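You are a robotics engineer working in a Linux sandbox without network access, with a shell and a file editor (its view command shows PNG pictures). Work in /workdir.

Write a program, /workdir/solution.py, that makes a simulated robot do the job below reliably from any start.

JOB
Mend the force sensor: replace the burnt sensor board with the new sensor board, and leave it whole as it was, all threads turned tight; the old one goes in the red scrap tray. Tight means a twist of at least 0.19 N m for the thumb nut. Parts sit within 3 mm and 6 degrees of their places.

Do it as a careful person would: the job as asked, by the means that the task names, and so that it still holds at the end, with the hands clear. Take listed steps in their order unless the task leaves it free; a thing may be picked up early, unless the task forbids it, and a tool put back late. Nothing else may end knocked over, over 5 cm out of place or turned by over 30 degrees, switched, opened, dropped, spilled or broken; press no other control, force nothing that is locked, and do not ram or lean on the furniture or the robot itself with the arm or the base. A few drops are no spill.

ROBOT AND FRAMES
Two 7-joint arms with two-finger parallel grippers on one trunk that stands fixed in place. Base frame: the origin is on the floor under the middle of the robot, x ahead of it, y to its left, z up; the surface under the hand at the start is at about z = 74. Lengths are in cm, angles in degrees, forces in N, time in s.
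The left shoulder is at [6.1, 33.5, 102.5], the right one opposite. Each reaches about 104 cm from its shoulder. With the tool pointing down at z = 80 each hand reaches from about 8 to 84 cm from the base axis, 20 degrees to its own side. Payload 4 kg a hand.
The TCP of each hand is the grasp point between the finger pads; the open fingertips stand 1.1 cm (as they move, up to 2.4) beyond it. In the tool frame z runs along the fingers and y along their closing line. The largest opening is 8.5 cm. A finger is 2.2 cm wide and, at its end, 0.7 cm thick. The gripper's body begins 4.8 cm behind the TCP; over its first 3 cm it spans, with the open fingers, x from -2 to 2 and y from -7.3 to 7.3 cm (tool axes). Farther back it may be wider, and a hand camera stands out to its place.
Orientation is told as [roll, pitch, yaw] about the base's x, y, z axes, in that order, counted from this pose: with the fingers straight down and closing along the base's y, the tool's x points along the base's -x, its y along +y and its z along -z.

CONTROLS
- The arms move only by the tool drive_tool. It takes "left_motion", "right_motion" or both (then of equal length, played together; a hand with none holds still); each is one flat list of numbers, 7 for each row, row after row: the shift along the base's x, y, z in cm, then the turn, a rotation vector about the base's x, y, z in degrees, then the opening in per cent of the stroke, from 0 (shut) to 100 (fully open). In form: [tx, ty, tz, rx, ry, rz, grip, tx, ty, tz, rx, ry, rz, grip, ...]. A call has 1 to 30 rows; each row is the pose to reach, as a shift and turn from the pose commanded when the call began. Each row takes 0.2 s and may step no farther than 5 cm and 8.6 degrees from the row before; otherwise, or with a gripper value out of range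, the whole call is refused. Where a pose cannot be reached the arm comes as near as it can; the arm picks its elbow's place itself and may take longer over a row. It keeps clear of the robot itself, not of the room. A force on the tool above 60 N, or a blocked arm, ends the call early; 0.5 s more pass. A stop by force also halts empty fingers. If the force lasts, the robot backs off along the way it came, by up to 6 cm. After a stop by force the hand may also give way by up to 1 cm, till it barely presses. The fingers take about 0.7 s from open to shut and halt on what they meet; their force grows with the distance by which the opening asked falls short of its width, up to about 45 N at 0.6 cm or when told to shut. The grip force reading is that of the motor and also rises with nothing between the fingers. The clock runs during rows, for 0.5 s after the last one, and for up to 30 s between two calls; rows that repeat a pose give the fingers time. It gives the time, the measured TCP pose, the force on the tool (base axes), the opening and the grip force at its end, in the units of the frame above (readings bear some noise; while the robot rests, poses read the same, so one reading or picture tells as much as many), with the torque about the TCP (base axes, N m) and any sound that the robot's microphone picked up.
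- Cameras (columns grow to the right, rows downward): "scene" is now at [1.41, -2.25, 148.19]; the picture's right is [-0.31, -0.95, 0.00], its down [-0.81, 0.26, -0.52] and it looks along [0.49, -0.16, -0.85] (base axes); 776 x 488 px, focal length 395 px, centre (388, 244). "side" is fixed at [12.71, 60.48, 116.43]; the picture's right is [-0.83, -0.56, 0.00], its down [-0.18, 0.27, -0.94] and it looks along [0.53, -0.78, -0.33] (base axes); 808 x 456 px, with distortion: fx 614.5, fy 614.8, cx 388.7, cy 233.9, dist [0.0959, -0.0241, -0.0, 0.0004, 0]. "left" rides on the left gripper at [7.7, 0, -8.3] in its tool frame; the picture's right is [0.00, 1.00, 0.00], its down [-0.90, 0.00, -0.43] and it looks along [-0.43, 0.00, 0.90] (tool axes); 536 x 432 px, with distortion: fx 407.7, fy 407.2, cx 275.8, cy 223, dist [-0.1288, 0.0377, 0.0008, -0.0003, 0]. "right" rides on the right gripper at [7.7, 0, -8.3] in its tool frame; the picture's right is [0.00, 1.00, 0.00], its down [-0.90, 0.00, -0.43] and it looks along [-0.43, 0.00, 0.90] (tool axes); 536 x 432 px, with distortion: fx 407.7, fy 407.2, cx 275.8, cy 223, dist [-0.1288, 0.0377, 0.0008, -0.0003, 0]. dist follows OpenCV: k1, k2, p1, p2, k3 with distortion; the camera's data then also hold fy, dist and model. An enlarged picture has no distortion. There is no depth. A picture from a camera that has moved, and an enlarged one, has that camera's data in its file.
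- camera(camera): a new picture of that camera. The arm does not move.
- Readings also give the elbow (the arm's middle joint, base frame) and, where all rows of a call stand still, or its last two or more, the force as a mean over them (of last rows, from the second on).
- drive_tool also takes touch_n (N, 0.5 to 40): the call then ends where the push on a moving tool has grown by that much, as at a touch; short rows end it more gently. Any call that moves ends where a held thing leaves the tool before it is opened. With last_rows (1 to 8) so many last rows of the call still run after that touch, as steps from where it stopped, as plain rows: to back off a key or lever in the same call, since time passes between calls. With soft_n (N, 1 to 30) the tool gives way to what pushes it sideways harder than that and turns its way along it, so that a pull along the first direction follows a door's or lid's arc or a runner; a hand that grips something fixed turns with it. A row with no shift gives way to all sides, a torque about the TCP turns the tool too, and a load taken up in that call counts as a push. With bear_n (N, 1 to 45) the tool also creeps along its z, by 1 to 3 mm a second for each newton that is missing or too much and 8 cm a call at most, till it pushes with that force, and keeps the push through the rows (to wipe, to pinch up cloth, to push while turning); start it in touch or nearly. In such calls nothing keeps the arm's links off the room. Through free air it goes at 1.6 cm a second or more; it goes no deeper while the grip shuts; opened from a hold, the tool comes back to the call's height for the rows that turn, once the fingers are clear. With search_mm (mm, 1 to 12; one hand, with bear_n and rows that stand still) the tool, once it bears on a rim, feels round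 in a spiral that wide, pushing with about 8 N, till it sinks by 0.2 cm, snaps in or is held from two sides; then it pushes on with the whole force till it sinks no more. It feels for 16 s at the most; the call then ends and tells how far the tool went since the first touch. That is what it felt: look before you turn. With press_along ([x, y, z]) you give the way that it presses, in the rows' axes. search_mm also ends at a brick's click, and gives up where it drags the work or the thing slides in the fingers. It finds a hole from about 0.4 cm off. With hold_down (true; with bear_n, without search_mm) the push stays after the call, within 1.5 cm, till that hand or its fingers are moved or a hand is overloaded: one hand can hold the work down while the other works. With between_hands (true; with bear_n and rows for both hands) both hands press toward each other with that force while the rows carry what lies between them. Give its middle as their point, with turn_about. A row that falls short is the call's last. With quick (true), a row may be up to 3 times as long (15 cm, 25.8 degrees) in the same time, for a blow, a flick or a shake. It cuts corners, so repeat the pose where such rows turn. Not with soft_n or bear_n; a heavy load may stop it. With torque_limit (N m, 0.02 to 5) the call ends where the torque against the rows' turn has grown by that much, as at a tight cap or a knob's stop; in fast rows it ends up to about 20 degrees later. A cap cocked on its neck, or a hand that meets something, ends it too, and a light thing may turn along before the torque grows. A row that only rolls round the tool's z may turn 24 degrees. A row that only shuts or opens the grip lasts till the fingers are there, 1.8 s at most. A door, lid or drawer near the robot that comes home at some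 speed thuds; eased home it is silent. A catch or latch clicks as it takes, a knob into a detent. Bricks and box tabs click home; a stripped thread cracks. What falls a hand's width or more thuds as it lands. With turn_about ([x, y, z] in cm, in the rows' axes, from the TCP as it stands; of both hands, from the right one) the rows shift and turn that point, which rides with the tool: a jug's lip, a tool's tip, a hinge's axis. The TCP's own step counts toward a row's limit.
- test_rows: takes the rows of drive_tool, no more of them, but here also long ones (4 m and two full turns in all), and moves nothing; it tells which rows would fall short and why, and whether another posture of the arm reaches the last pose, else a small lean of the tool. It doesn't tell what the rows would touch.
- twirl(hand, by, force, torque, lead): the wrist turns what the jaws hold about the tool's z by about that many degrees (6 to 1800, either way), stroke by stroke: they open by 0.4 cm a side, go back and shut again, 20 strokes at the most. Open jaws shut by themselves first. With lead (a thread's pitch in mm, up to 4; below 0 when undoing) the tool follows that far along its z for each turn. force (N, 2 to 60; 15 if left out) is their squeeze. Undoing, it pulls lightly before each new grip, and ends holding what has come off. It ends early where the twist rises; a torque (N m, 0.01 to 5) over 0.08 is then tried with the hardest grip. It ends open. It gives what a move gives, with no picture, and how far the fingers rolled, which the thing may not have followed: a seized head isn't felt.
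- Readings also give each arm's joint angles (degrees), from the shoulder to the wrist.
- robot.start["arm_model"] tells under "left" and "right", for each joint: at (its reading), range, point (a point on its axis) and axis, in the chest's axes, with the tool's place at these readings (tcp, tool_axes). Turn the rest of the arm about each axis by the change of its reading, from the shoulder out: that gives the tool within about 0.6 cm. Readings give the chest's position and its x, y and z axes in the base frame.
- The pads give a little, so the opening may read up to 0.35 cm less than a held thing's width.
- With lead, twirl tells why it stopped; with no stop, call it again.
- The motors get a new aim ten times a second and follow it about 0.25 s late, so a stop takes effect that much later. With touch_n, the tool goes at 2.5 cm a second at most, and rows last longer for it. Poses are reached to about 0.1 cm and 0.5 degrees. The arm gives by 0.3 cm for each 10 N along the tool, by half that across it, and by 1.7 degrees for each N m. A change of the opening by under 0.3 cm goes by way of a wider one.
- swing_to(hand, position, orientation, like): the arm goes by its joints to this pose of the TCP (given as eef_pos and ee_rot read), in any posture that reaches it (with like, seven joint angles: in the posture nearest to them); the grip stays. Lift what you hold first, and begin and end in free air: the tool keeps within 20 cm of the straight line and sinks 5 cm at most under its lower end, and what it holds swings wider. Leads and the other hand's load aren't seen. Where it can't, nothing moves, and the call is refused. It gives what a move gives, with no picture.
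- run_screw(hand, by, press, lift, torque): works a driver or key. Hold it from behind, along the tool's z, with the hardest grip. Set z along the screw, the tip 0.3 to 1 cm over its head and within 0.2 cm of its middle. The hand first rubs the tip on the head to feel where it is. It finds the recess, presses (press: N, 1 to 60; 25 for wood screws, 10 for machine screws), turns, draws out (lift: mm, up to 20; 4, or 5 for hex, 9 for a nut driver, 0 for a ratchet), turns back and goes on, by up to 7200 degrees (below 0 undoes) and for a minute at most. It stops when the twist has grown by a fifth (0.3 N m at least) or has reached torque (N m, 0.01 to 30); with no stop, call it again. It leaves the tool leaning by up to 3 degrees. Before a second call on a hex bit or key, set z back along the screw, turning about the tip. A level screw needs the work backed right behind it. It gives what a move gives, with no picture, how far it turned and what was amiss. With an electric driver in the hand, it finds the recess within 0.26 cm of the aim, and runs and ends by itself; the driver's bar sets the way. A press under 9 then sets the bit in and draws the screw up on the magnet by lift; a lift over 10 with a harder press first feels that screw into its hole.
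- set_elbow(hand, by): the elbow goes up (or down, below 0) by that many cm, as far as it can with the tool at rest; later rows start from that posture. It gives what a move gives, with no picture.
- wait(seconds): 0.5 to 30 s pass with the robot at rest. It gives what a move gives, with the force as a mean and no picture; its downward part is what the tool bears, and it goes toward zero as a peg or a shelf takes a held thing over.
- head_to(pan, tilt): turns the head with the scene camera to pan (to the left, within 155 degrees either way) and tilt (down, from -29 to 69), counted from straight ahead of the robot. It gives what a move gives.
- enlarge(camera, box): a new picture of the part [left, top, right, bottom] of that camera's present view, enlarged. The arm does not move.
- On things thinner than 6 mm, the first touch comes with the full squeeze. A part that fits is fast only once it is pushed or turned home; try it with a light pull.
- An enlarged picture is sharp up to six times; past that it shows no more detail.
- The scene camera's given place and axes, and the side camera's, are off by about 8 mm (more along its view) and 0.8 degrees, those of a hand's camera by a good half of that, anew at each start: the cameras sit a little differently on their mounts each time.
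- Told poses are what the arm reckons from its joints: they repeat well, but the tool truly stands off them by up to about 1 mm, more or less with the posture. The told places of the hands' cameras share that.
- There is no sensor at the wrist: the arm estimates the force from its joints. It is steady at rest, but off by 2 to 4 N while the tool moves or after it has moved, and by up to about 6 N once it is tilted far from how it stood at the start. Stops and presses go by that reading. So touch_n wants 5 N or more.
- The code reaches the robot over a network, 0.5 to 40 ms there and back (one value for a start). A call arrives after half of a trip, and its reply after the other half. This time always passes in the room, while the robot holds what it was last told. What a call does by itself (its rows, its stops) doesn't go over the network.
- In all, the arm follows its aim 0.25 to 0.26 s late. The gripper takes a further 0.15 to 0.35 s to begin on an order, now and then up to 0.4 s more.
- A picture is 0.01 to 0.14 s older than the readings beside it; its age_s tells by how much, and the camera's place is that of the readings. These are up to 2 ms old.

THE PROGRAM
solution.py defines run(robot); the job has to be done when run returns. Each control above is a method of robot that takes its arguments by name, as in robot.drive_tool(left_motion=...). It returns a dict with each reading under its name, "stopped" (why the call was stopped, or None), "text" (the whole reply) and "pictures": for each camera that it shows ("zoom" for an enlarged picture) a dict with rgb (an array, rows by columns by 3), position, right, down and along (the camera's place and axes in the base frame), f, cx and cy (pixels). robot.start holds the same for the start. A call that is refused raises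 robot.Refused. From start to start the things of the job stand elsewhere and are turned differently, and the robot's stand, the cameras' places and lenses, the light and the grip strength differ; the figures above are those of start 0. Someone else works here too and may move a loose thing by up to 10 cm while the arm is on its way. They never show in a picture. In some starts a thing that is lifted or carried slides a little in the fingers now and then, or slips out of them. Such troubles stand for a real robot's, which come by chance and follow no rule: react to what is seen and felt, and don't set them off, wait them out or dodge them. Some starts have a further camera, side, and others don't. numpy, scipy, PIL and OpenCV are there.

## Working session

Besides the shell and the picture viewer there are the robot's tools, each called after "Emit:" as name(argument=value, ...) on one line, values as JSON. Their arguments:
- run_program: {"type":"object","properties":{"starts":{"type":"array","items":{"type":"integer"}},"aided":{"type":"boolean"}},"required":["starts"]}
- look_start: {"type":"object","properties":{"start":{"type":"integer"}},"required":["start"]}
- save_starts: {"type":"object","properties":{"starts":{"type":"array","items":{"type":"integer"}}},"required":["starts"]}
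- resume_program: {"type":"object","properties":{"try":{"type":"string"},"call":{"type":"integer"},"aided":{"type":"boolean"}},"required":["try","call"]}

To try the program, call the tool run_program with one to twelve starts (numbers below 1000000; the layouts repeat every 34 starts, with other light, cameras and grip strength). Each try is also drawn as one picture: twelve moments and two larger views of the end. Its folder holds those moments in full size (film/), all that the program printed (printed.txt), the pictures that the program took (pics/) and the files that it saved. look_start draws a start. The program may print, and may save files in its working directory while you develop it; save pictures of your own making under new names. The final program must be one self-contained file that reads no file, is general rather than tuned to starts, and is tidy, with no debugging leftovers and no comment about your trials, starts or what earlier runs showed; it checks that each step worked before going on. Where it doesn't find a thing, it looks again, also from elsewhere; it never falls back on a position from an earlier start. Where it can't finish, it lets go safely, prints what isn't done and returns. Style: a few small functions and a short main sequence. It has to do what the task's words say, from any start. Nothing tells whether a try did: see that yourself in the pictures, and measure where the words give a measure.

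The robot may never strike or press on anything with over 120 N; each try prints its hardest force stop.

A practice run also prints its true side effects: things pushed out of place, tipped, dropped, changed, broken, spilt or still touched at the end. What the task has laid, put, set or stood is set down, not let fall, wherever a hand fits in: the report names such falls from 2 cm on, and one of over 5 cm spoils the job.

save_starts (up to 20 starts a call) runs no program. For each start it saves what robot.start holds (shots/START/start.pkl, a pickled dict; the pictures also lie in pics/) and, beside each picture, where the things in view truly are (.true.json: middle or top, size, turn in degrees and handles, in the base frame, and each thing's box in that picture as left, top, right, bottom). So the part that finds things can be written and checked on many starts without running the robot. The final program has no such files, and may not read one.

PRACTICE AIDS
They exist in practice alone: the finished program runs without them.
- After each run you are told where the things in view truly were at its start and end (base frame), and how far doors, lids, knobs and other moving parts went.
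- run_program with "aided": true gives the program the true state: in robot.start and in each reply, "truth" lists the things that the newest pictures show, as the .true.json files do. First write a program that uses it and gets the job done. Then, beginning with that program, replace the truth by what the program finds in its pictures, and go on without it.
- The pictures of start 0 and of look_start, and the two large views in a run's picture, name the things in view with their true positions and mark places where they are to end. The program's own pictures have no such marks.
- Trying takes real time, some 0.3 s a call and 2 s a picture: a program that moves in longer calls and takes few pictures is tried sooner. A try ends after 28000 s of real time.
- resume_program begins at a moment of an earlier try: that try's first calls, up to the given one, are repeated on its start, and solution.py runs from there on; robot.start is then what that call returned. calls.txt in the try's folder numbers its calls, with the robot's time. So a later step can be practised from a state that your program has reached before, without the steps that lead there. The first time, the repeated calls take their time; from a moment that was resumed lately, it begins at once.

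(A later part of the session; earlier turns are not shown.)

```bash
cd /workdir && cat build.sh && cat dev/p1_head.py && cat dev/p2_vision.py
```

```text
#!/bin/bash
cd /workdir; cat dev/p1_head.py dev/p2_vision.py dev/p3_arm.py dev/p4_job.py > solution.py
for f in "$@"; do cat dev/$f.py >> solution.py; done
python3 -m py_compile solution.py && wc -l solution.py
"""Mend the force sensor: take it apart, swap the burnt board for the new one, build it up again.

Poses are 4 x 4 matrices in the base frame (cm).  A thing's frame lies in the middle of its
underside, x along its length and z up.  A hand's frame lies at the TCP: the fingers point
along -z and close along y, and the camera stands on the -x side.
"""
from collections import namedtuple
from functools import cached_property, lru_cache
from itertools import product

import cv2
import numpy as np
from numpy.linalg import inv, norm
from scipy.ndimage import map_coordinates
from scipy.spatial.transform import Rotation

# ---------------------------------------------------------------- the things

# An upright prism around (x, 0): a rectangle of half sides a, b, grown by the radius r.
Solid = namedtuple("Solid", "colour a b r bottom top x holes", defaults=(0.0, ()))
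Thing = namedtuple("Thing", "name width height solids")

STUDS = (-3.8, 3.8)
STUD_TOP = 9.0
PITCH = 0.125
THREAD_DEGREES = 2260


def plate(name, colour, width, height, holes=(), boss=()):
    holes = tuple(holes) + tuple((x, 0, 0.5) for x in STUDS)
    return Thing(name, width, height, (*boss, Solid(colour, 2.6, 0, width / 2 - 0.02, 0, height, 0, holes)))


BURNT = plate("burnt sensor board", "brown", 5.8, 1.0)
BOARD = plate("new sensor board", "green", 5.8, 1.0)
SPACER = plate("spacer frame", "black", 5.2, 1.0, [(0, 0, 1.82)])
CROSS = plate("measuring cross", "yellow", 5.8, 1.2, [(x, y, 0.87) for x in (-1.2, 1.2) for y in (-1.2, 1.2)])
SEAL = plate("dust seal", "red", 5.2, 0.9, [(0, 0, 1.62)])
COVER = plate("tool plate", "silver", 5.6, 1.0, boss=[Solid("silver", 0, 0, 1.35, 1.0, 1.8)])
KNURL = Solid("black", 0, 0, 1.25, 0.4, 1.8, 0, ((0, 0, 0.5),))
NUTS = {Thing(f"{which} thumb nut", 2.6, 1.8, (KNURL,)): x for which, x in zip(("first", "second"), STUDS)}
TRAY = Thing("scrap tray", 11.5, 3.0, (Solid("red", 7.3, 4.55, 1.2, 2.99, 3.0),))
HOUSING = Thing("sensor housing", 6.2, 3.0, (Solid("yellow", 2.6, 0, 3.08, 1, 3), Solid("black", 6.9, 4.1, 0.1, 0, 1)))


def raised(solid, by, x=0.0):
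    return solid._replace(bottom=solid.bottom + by, top=solid.top + by, x=x)


def level_of(parts):
    """The height of the housing with these parts on it."""
    return HOUSING.height + sum(part.height for part in parts if part not in NUTS)


def sensor_solids(parts):
    """The solids of the housing with these parts on it, from the top down."""
    solids = list(HOUSING.solids)
    for k, part in enumerate(parts):
        if part not in NUTS:
            solids = [raised(solid, level_of(parts[:k])) for solid in part.solids] + solids
    return [raised(KNURL, level_of(parts), x) if nut in parts else Solid("silver", 0, 0, 0.3, STUD_TOP, STUD_TOP, x)
            for nut, x in NUTS.items()] + solids


# ---------------------------------------------------------------- geometry

def pose(x=0.0, y=0.0, z=0.0, yaw=0.0, pitch=0.0, roll=0.0):
    matrix = np.eye(4)
    matrix[:3, :3] = Rotation.from_euler("xyz", [roll, pitch, yaw], degrees=True).as_matrix()
    matrix[:3, 3] = x, y, z
    return matrix


def yaw_of(matrix):
    return np.degrees(np.arctan2(matrix[1, 0], matrix[0, 0]))


def tilt_of(matrix):
    return np.degrees(np.arccos(np.clip(matrix[2, 2], -1, 1)))


def wrap(angle):
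    return (angle + 180) % 360 - 180


def apart(one, other):
    """The level distance between two poses."""
    return norm(one[:2, 3] - other[:2, 3])


def at_height(matrix, z):
    return pose(z=z - matrix[2, 3]) @ matrix


def upright(matrix):
    return pose(*matrix[:3, 3], yaw_of(matrix))


def moved(matrix, points):
    return np.asarray(points, float) @ matrix[:3, :3].T + matrix[:3, 3]


@lru_cache(maxsize=None)
def outline(a, b, r, z, x=0.0, y=0.0):
    """Points round a rounded rectangle at the height z, and their outward normals."""
    points, normals = [], []
    corners = np.array([(a, b), (-a, b), (-a, -b), (a, -b), (a, b)], float)
    for k in range(4):
        arc = np.linspace(k, k + 1, int(4 + 4 * r), endpoint=False) * np.pi / 2
        count = int(3 * norm(corners[k + 1] - corners[k]))
        angles = np.r_[arc, np.full(count, (k + 1) * np.pi / 2)]
        core = np.vstack([np.tile(corners[k], (len(arc), 1)),
                          np.linspace(corners[k], corners[k + 1], count, endpoint=False)])
        normals.append(np.c_[np.cos(angles), np.sin(angles), np.zeros(len(angles))])
        points.append(np.c_[core + (x, y), np.full(len(core), z)] + r * normals[-1])
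    return np.vstack(points), np.vstack(normals)


def hull_points(solid):
    return np.vstack([outline(solid.a, solid.b, solid.r, z, solid.x)[0] for z in (solid.bottom, solid.top)])


def fingertip(opening):
    """How far the fingertips stand beyond the TCP."""
    return float(np.interp(opening, [0, 2.6, 3.6, 5.2, 5.8, 7.0, 8.5], [2.4, 2.38, 2.3, 2.06, 1.95, 1.63, 1.1]))


# ---------------------------------------------------------------- seeing

CELL = 0.3
MAP = np.dstack(np.meshgrid(np.arange(15, 100, CELL), np.arange(-65, 65, CELL)))


class View:
    """A picture with its camera's pose; `mount` corrects the told pose."""

    def __init__(self, picture, mount):
        self.rgb = cv2.GaussianBlur(picture["rgb"].astype(np.float32), (0, 0), 0.8)
        self.told = np.eye(4)
        self.told[:3] = np.transpose([picture[key] for key in ("right", "down", "along", "position")])
        self.mount = mount
        self.focal = np.array([picture["f"], picture.get("fy", picture["f"])])
        self.centre = np.array([picture["cx"], picture["cy"]])
        self.dist = picture.get("dist", np.zeros(5))
        self.clear = np.ones(self.rgb.shape[:2], np.uint8)

    def project(self, points):
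        local = moved(inv(self.told @ self.mount), points)
        x, y = np.moveaxis(local[..., :2] / np.maximum(local[..., 2:], 0.5), -1, 0).clip(-3, 3)
        k1, k2, p1, p2, k3 = self.dist
        rr = x * x + y * y
        radial = 1 + rr * (k1 + rr * (k2 + rr * k3))
        bent = np.stack([x * radial + 2 * p1 * x * y + p2 * (rr + 2 * x * x),
                         y * radial + 2 * p2 * x * y + p1 * (rr + 2 * y * y)], -1)
        return bent * self.focal + self.centre

    def hide(self, points, mask=None):
        """Strike out what the convex body with these corners covers."""
        hull = cv2.convexHull(np.round(self.project(points)).astype(np.int32))
        cv2.fillConvexPoly(self.clear if mask is None else mask, hull, 0)

    @cached_property
    def colours(self):
        """A mask for each colour, with the light judged by the blue table."""
        logs = np.log(self.rgb + 4)
        red, blue, light = logs[..., 0] - logs[..., 1], logs[..., 2] - logs[..., 1], self.rgb.mean(2) / 110
        table = (blue - red > 0.27) & (blue > 0.1) & (light > 0.4)
        if table.mean() > 0.03:
            red, blue = red - np.median(red[table]) - 0.2, blue - np.median(blue[table]) + 0.25
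            light /= np.median(light[table])
        table = (blue - red > 0.25) & (blue > 0.08) & (light > 0.3)
        grey = ~table & (np.abs(red) < 0.2) & (blue > -0.2)
        masks = dict(table=table, black=grey & (light < 0.72), silver=grey & (light > 0.55),
                     green=(red < -0.25) & (blue < -0.08), red=(red > 0.6) & (blue > -0.45),
                     yellow=(red > -0.05) & (red < 0.6) & (blue < -0.45),
                     brown=(red > 0.13) & (red < 0.6) & (blue > -0.55) & (blue < -0.08) & (light < 0.9))
        return {name: mask.astype(np.float32) for name, mask in masks.items()}

    def keep_to_table(self):
        """Strike out all that lies beyond the table's edges."""
        table = cv2.morphologyEx(self.colours["table"].astype(np.uint8), cv2.MORPH_OPEN, np.ones((9, 9), np.uint8))
        patches = [c for c in cv2.findContours(table, cv2.RETR_EXTERNAL, cv2.CHAIN_APPROX_SIMPLE)[0]
                   if cv2.contourArea(c) > 0.05 * table.sum()]
        if patches:
            self.clear &= cv2.fillConvexPoly(0 * table, cv2.convexHull(np.vstack(patches)), 1)

    def from_above(self, colour, z):
        """The mask of a colour on the MAP at the height z."""
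        return sample(self.colours[colour] * self.clear, self.project(np.dstack([MAP, np.full(MAP.shape[:2], z)])))


def sample(image, pixels, order=1):
    if image.ndim == 3:
        return np.stack([sample(channel, pixels) for channel in np.moveaxis(image, -1, 0)], -1)
    return map_coordinates(image, [pixels[..., 1], pixels[..., 0]], order=order)


def visible_edges(view, solids, place):
    """Points and tangents, in the thing's frame, of the edges that the view shows."""
    eye = moved(inv(place), (view.told @ view.mount)[:3, 3])
    clear, points, normals = view.clear.copy(), [], []
    for s in solids:
        rims = [outline(s.a, s.b, s.r, s.top, s.x)] + [outline(0, 0, r, s.top, s.x + x, y) for x, y, r in s.holes]
        foot, out = outline(s.a, s.b, s.r, s.bottom, s.x)
        facing = np.sum((eye - foot) * out, 1) * (s.top - s.bottom) > 1
        inner = cv2.erode(clear, np.ones((7, 7), np.uint8), borderValue=0)
        for rim, normal in rims + [(foot[facing], out[facing])]:
            shown = sample(inner, view.project(moved(place, rim)), 0) > 0
            points.append(rim[shown])
            normals.append(normal[shown])
        view.hide(moved(place, hull_points(s)), clear)
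    return np.vstack(points), np.cross([0, 0, 1], np.vstack(normals))


def match_edges(view, solids, place, reach):
    """For each edge point the picture's edge within `reach` pixels: point, pixel, normal, contrast."""
    points, tangents = visible_edges(view, solids, place)
    pixels = view.project(moved(place, points))
    along = view.project(moved(place, points + 0.01 * tangents)) - pixels
    along /= norm(along, axis=1, keepdims=True)
    across = along[:, ::-1] * (1, -1)
    steps = np.arange(-reach - 1, reach + 1.01, 0.25)
    line = pixels[:, None] + steps[:, None] * across[:, None]
    profile = sum(sample(view.rgb, line + side * along[:, None]) for side in (-2, 0, 2)) / 3
    contrast = norm(profile[:, 8:] - profile[:, :-8], axis=2)
    contrast *= sample(view.clear, line[:, 8:], 0) * sample(view.clear, line[:, :-8], 0)
    peaks = (contrast[:, 1:-1] >= contrast[:, 2:]) & (contrast[:, 1:-1] > contrast[:, :-2])
    contrast, steps = contrast[:, 1:-1] * peaks, steps[5:-5]
    best = np.argmax(contrast / (contrast + 25) * np.exp(-(steps / reach) ** 2), axis=1)
    return points, pixels + steps[best, None] * across, across, contrast[np.arange(len(best)), best]


FLAT = (3, 3, 0, 30, 0, 0)
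MOUNT_ERROR = (0.4, 0.4, 0.4, 0.4, 0.4, 0.4)


def fit(views, solids, place, play=FLAT, mount_play=(0,) * 6, reaches=(10, 10, 7, 5, 3, 2, 2)):
    """Fit the thing's edges to the pictures; gives its pose and the share of its edges that were found.

    `play` and `mount_play` tell how far the thing and the camera's mount may be off, in the terms of pose()."""
    spread, state, mount = np.r_[play, mount_play], np.zeros(12), views[0].mount

    def apply(state):
        for view in views:
            view.mount = mount @ pose(*(state * spread)[6:])
        return place @ pose(*(state * spread)[:6])

    def misses(state):
        at = apply(state)
        return np.concatenate([np.sum((view.project(moved(at, points)) - pixels) * across, 1)
                               for view, (points, pixels, across, _) in zip(views, matches)])

    for reach in reaches:
        matches = [match_edges(view, solids, apply(state), reach) for view in views]
        contrast = np.concatenate([match[3] for match in matches])
        for _ in range(3):
            miss = misses(state)
            slope = np.transpose([(misses(state + 1e-4 * step) - miss) / 1e-4 if free else 0 * miss
                                  for step, free in zip(np.eye(12), spread)])
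            weight = contrast ** 2 / (contrast ** 2 + 200) / (1 + (3 * miss / reach) ** 2) / reach
            state -= np.linalg.solve(slope.T * weight @ slope + np.eye(12), slope.T * weight @ miss + state)
    found = (np.abs(misses(state)) < 1.6) & (contrast > 7)
    return apply(state), found.sum() / max(len(found), 25)


def colour_share(view, solid, place):
    """How much of the solid's top face, as far as it is in view, has the right colour."""
    pixels = view.project(moved(place, outline(solid.a, solid.b, solid.r - 0.35, solid.top, solid.x)[0]))
    shown = sample(view.clear, pixels, 0)
    return sample(view.colours[solid.colour], pixels) @ shown / max(shown.sum(), 10)


def templates(solid, yaw):
    """Weights on the MAP's cells for a solid's face and for the band around it."""
    half = int((abs(solid.x) + np.hypot(solid.a, solid.b) + solid.r + 1.5) / CELL)
    u, v = np.meshgrid(*2 * [np.arange(-half, half + 1) * CELL])
    c, s = np.cos(np.radians(yaw)), np.sin(np.radians(yaw))
    x, y = c * u + s * v - solid.x, c * v - s * u
    outside = np.hypot(np.maximum(np.abs(x) - solid.a, 0), np.maximum(np.abs(y) - solid.b, 0)) - solid.r
    face, band = outside < 0, (outside > 0.2) & (outside < 1.3)
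    for hx, hy, r in solid.holes:
        face &= np.hypot(x - hx, y - hy) > r
    return face / face.sum(), band / band.sum()


def candidates(view, solids, z, near=None, least=0.3):
    """Level poses at the height z where the picture has the solids' colours and shapes, the best first."""
    yaws = range(0, 180, 10) if any(s.a for s in solids) else [0 if near is None else yaw_of(near)]
    scores = np.ones((len(yaws), *MAP.shape[:2]), np.float32)
    for solid in solids:
        own, table = (view.from_above(colour, z + solid.top) for colour in (solid.colour, "table"))
        for score, yaw in zip(scores, yaws):
            face, band = templates(solid, yaw)
            inside, around = cv2.filter2D(own - table / 2, -1, face), cv2.filter2D(table / 2 - own, -1, band)
            score *= (inside.clip(0) * (1 + around).clip(0) / 1.5) ** (1 / len(solids))
    best, found = scores.max(0), []
    best[best < least] = 0
    if near is not None:
        best /= 1 + norm(MAP - near[:2, 3], axis=2) / 20
    while best.max() > 0 and len(found) < 4:
        cell = np.unravel_index(best.argmax(), best.shape)
        found.append(pose(*MAP[cell], z, yaws[scores[:, cell[0], cell[1]].argmax()]))
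        best[norm(MAP - MAP[cell], axis=2) < 1.5 * (solids[-1].a + solids[-1].r)] = 0
    return found
```

```bash
cd /workdir && cat dev/p3_arm.py && cat dev/log.py && cat dev/short.py
```

```text
# ---------------------------------------------------------------- the arms

class Setback(Exception):
    """A step did not work."""


REACH = 72.8
WRIST_TO_TCP = 31.0


class Arm:
    def __init__(self, robot, side):
        self.robot, self.side = robot, side
        self.sign = 1 if side == "left" else -1
        self.shoulder = np.array([6.0, 33.0 * self.sign, 102.5])
        self.rest = pose(36, 46 * self.sign, 102, 90 * self.sign)
        self.mount, self.calibrated = np.eye(4), False
        self.opening = 8.5
        self.load, self.held = None, None
        self.read(robot.start)

    def read(self, reply):
        self.pose = pose(*reply[self.side + "_eef_pos"], *reply[self.side + "_ee_rot"][::-1])
        self.width = reply[self.side + "_width"]
        self.wrist = -self.sign * reply[self.side + "_joint angles"][6]
        return reply

    def wrist_angle(self, hand):
        """About how far the last joint is from the middle of its range in that pose."""
        x, y = hand[:2, 3] - self.shoulder[:2]
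        return wrap(yaw_of(hand) - np.degrees(np.arctan2(y, x)) - 180)

    def with_wrist(self, hand, angle):
        return hand @ pose(yaw=angle - self.wrist_angle(hand))

    def handy(self, place):
        """That pose or the same turned end for end, whichever suits the wrist."""
        return min(place, place @ pose(yaw=180), key=lambda p: abs(self.wrist_angle(p)))

    def stretch(self, hand):
        """By how much that pose is out of reach."""
        return norm(moved(hand, (0, 0, WRIST_TO_TCP)) - self.shoulder) - REACH

    def reachable(self, hand):
        """That pose, leaning as far as is needed to reach it."""
        axis = np.cross(hand[:3, 3] - self.shoulder, (0, 0, 1))
        lean, hand = Rotation.from_rotvec(0.5 * axis / norm(axis), degrees=True).as_matrix(), hand.copy()
        while self.stretch(hand) > 0 and tilt_of(hand) < 35:
            hand[:3, :3] = lean @ hand[:3, :3]
        return hand

    def drive(self, rows, **options):
        """Play rows of (pose, opening); tells whether a touch ended them."""
        motion, last = [], np.zeros(3)
        for hand, self.opening in rows:
            turn = Rotation.from_matrix(hand[:3, :3] @ self.pose[:3, :3].T).as_rotvec(degrees=True)
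            last = min(turn, turn * (1 - 360 / max(norm(turn), 1e-9)), key=lambda t: norm(t - last))
            motion += [*(hand[:3, 3] - self.pose[:3, 3]), *last, min(100 * self.opening / 8.5, 100)]
        reply = self.read(self.robot.drive_tool(**{self.side + "_motion": [float(v) for v in motion]}, **options))
        touched = "touch_n" in options and "as much as was asked" in (reply["stopped"] or "")
        if self.load and self.width < self.load.width - 0.6:
            raise Setback(f"the {self.load.name} slipped out of the fingers")
        if reply["stopped"] and not touched:
            raise Setback(reply["stopped"])
        return touched

    def coordinates(self, hand):
        """The arguments of pose(), with a yaw that has its break where the wrist's range ends."""
        roll, pitch, _ = Rotation.from_matrix(hand[:3, :3]).as_euler("xyz", degrees=True)
        wrist = self.wrist_angle(hand)
        return np.array([*hand[:3, 3], wrist + (yaw_of(hand) - wrist) % 360, pitch, roll])

    def go(self, *targets, step=4.0, **options):
        """Move through the poses in straight lines, `step` cm a row; tells whether a touch ended the move."""
        for _ in range(8):
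            path, start = [], self.coordinates(self.pose)
            start[3] += 360 * round((self.wrist - self.wrist_angle(self.pose)) / 360)
            for end in map(self.coordinates, targets):
                count = np.ceil(max(norm(end[:3] - start[:3]) / step, np.abs(end[3:] - start[3:]).sum() / 8.4, 1))
                path += [pose(*c) for c in np.linspace(start, end, int(count) + 1)[1:]]
                start, targets = end, targets[len(path) <= 30:]
            touched = self.drive([(hand, self.opening) for hand in path[:30]], **options)
            if touched or not targets:
                return touched
        raise Setback(f"the {self.side} arm does not get where it should")

    def travel(self, target, height):
        """Go up to that height, across, and down to the target."""
        close = apart(self.pose, target) < 1.5 and abs(wrap(yaw_of(self.pose) - yaw_of(target))) < 10
        ends = [] if close else [p for p in (self.pose, target) if p[2, 3] < height - 0.5]
        self.go(*[self.reachable(at_height(p, height)) for p in ends], self.reachable(target))

    def feel(self, target, step=0.15, force=6):
        """Move until something bars the way twice at the same place; gives the distance that is left."""
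        left = np.inf
        for _ in range(5):
            touched = self.go(target, step=step, touch_n=force)
            before, left = left, norm(target[:3, 3] - self.pose[:3, 3]) * touched
            if left < 0.55 or before - left < 0.15:
                break
            step = min(step, 0.15)
        return left

    def set_opening(self, opening):
        if abs(opening - self.opening) > 0.05:
            self.drive([(self.pose, opening)])

    def grip(self, thing, place):
        self.set_opening(0)
        if not thing.width - 0.45 < self.width < thing.width + 0.25:
            self.set_opening(thing.width + 1.2)
            raise Setback(f"the fingers missed the {thing.name}")
        self.load, self.held = thing, inv(self.pose) @ place

    def release(self):
        self.load = None
        self.set_opening(self.width + 0.8)

    def look(self):
        """A picture of the hand's camera, with the fingers struck out."""
        view = View(self.read(self.robot.camera(camera=self.side))["pictures"][self.side], self.mount)
        for side in (1, -1):
            for ranges in ([(-1.35, 1.35), (-0.2, 1.8), (-0.2, 4)], [(-2, 2), (-0.3, 5), (3.6, 6)]):
                corners = [(x, side * (self.width / 2 + y), z - fingertip(self.width)) for x, y, z in product(*ranges)]
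                view.hide(moved(self.pose, corners))
        return view

    def calibrate(self, solids, place, height):
        """Find how the camera truly sits from several views of one thing; gives that thing's pose."""
        place, views = self.handy(place), []
        way = -np.copysign(1, self.wrist_angle(place))
        for turn, x, y, z in ((180, 1, 0, 0), (90, -1, 0, 4), (0, 1, 3.5, 0), (0, 1, -3.5, 0)):
            self.travel(at_height(upright(place), height + z) @ pose(yaw=way * turn) @ pose(x, y), height)
            views.append(self.look())
        place, share = fit(views, solids, place, mount_play=MOUNT_ERROR, reaches=(24, 24, 16, 10, 10, 7, 5, 3, 2, 2))
        if share < 0.6:
            raise Setback("the hand's pictures do not agree with each other")
        self.mount, self.calibrated = views[0].mount, True
        return place

    def measure_load(self):
        """See how the load lies between the fingers; tells whether it was made out."""
        view, best = self.look(), 0.45
        x, z = self.held[0, 3], self.held[2, 3]
        play = (1, 0.03, 0.5, 0.5, 3 if self.load in NUTS else 10, 0.3)
        for pitch, along, down in product((0, -12, 12), (0, -0.6, 0.6), (0, 0.5)):
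            place, share = fit([view], self.load.solids, self.pose @ pose(x + along, 0, z - down, 0, pitch), play)
            if share > best:
                best, self.held = share, inv(self.pose) @ place
            if best > 0.62:
                break
        return best > 0.45

    def stroke(self, hand, degrees, opening):
        """Open round a nut, wind the wrist back, close to that opening and turn the nut along its thread."""
        self.set_opening(3.5)
        self.roll(-degrees / 2 - self.wrist)
        self.drive([(pose(*hand[:3, 3], yaw_of(self.pose)), 3.5)] * 2)
        self.set_opening(opening)
        if not 2.2 < self.width < 2.8:
            raise Setback("the fingers missed a thumb nut")
        self.roll(degrees, PITCH * degrees / 360)

    def roll(self, degrees, rise=0.0):
        shares = np.linspace(0, 1, int(abs(degrees) / 23) + 2)[1:]
        self.drive([(self.pose @ pose(z=rise * s, yaw=degrees * s), self.opening) for s in shares])

    def pulls_free(self):
        """Pull lightly at what is gripped; tells whether it came along."""
        start = self.pose
        for _ in range(2):
            self.go(pose(z=0.9) @ start, step=0.15, touch_n=7)
            if not 0.2 < self.pose[2, 3] - start[2, 3] < 0.6:
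                break
        return self.pose[2, 3] - start[2, 3] > 0.6


def clearance(hand, opening, points):
    """The least distance from the fingers, the gripper's body and the camera to the points; below 0 within them."""
    local, half, tip = moved(inv(hand), points), opening / 2, fingertip(opening)
    boxes = [(0, 1.1, half + 0.7, -tip), (0, 0.9, half + 1.35, 0.4 - tip), (0, 2, half + 3.1, 3.6 - tip), (-7.7, 2, 2, 6.2)]
    return min(np.max([np.abs(local[:, 0] - x) - a, np.abs(local[:, 1]) - b, z - local[:, 2]], 0).min()
               for x, a, b, z in boxes)




# ---- DEV LOGGING
import time as _time
_L=open('log.txt','w',buffering=1); _S={'t':0,'n':0,'truth':None}
np.set_printoptions(precision=2,suppress=True,linewidth=200)
def _six(M): return np.r_[M[:3,3],Rotation.from_matrix(M[:3,:3]).as_euler('xyz',degrees=True)[::-1]]
def _f(v):
    if isinstance(v,np.ndarray) and v.shape==(4,4): return str(_six(v))
    if isinstance(v,Thing): return v.name
    if isinstance(v,Grasp): return f'G({v.cost:.1f} {_six(v.hand)} {v.opening:.1f})'
    if isinstance(v,Solid): return 's'
    if isinstance(v,(list,tuple)): return '['+','.join(_f(x) for x in v[:4])+']'
    if isinstance(v,(float,np.floating)): return f'{v:.2f}'
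    if isinstance(v,Arm): return v.side
    if isinstance(v,(View,Bench)): return ''
    return str(v)
def _log(*a): print(f"{_S['t']:6.1f} #{_S['n']}",*a,file=_L)
def _wrap(owner,name,pre=False,extra=None):
    fn=getattr(owner,name) if owner else globals()[name]
    def w(*a,**k):
        if pre: _log('>>',name,*map(_f,a))
        r=fn(*a,**k)
        if not pre: _log('  ',name,*map(_f,a[:3]),'->',_f(r),extra(*a) if extra else '')
        return r
    if owner: setattr(owner,name,w)
    else: globals()[name]=w
def _tr(name):
    return [(t['centre'],t['yaw'],t['tilt']) for t in _S['truth'] or [] if name[-8:] in t['name'] and 'centre' in t and ('board' not in name or name==t['name'])]
for _n in 'find_sensor find_tray take_off scrap put_on screw_on recover pick set_down line_up start_thread unscrew'.split(): _wrap(Bench,_n,True)
_wrap(Bench,'recognise',extra=lambda b,v,t,*a:_tr(t.name)); _wrap(Bench,'sensor_shows'); _wrap(Bench,'take',True); _wrap(Bench,'in_tray')
_wrap(Bench,'feel_table',extra=lambda b:b.table)
_wrap(Arm,'measure_load',extra=lambda a:f'{_six(a.held)} world {_six(a.pose@a.held)} {_tr(a.load.name)}'); _wrap(Arm,'calibrate',extra=lambda a,*_:_six(a.mount)); _wrap(Arm,'pulls_free')
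_wrap(None,'fit'); _wrap(None,'colour_share'); _wrap(None,'candidates')
_print=print
def print(*a,**k):
    if 'file' not in k: _log('!!',*a); a=(f"{_S['t']:.0f}s #{_S['n']}",*[str(x)[:110] for x in a])
    _print(*a,**k)
class _R:
    def __init__(s,r): s.r=r; s.start=r.start; s.Refused=r.Refused
    def __getattr__(s,n):
        def call(**k):
            r=getattr(s.r,n)(**k); _S['n']+=1; _S['t']=r.get('time_s',_S['t'])
            if r.get('truth'): _S['truth']=r['truth']
            h=k.get('hand') or ('left' if 'left_motion' in k else 'right' if 'right_motion' in k else None)
            ex=[l for l in r['text'].split('\n') if not l.startswith(('left_','right_','time_s','chest','head','left joints','right joints'))]
            ex=['TOUCH' if 'as much as was asked' in l else l for l in ex]
            if h: _log('     ',n[:5],h[0],len(k.get(h+'_motion',[]))//7,{a:b for a,b in k.items() if 'motion' not in a and a!='hand'} or '',r[h+'_eef_pos'],r[h+'_ee_rot'],'w',r[h+'_width'],r[h+'_finger_force'],'F',r[h+'_force'],'j',[round(r[h+'_joint angles'][i]) for i in(2,3,6)],*ex)
            else: _log('     ',n,k,*(ex if n=='wait' else []))
            return r
        return call
_run=run
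def run(robot):
    t=_time.time(); _run(_R(robot)); _print('real',round(_time.time()-t))
def _run(robot):
    b=Bench(robot)
    for st in [(b.find_sensor,),(b.find_tray,),(b.fetch,BOARD),(b.line_up,None),(b.park,)]:
        if st[0]==b.line_up: st=(b.line_up,b.sensor@pose(z=11))
        if attempt(b,*st,tries=2): return
    nut=list(NUTS)[0]
    b.reach_nut(nut,-125); b.arm.stroke(b.nut_grasp(nut),260,0); print(b.arm.pulls_free()); b.recover()
    Bench.carrier=lambda s,t:s.arms[1]
    attempt(b,b.scrap,BOARD,tries=2)
```

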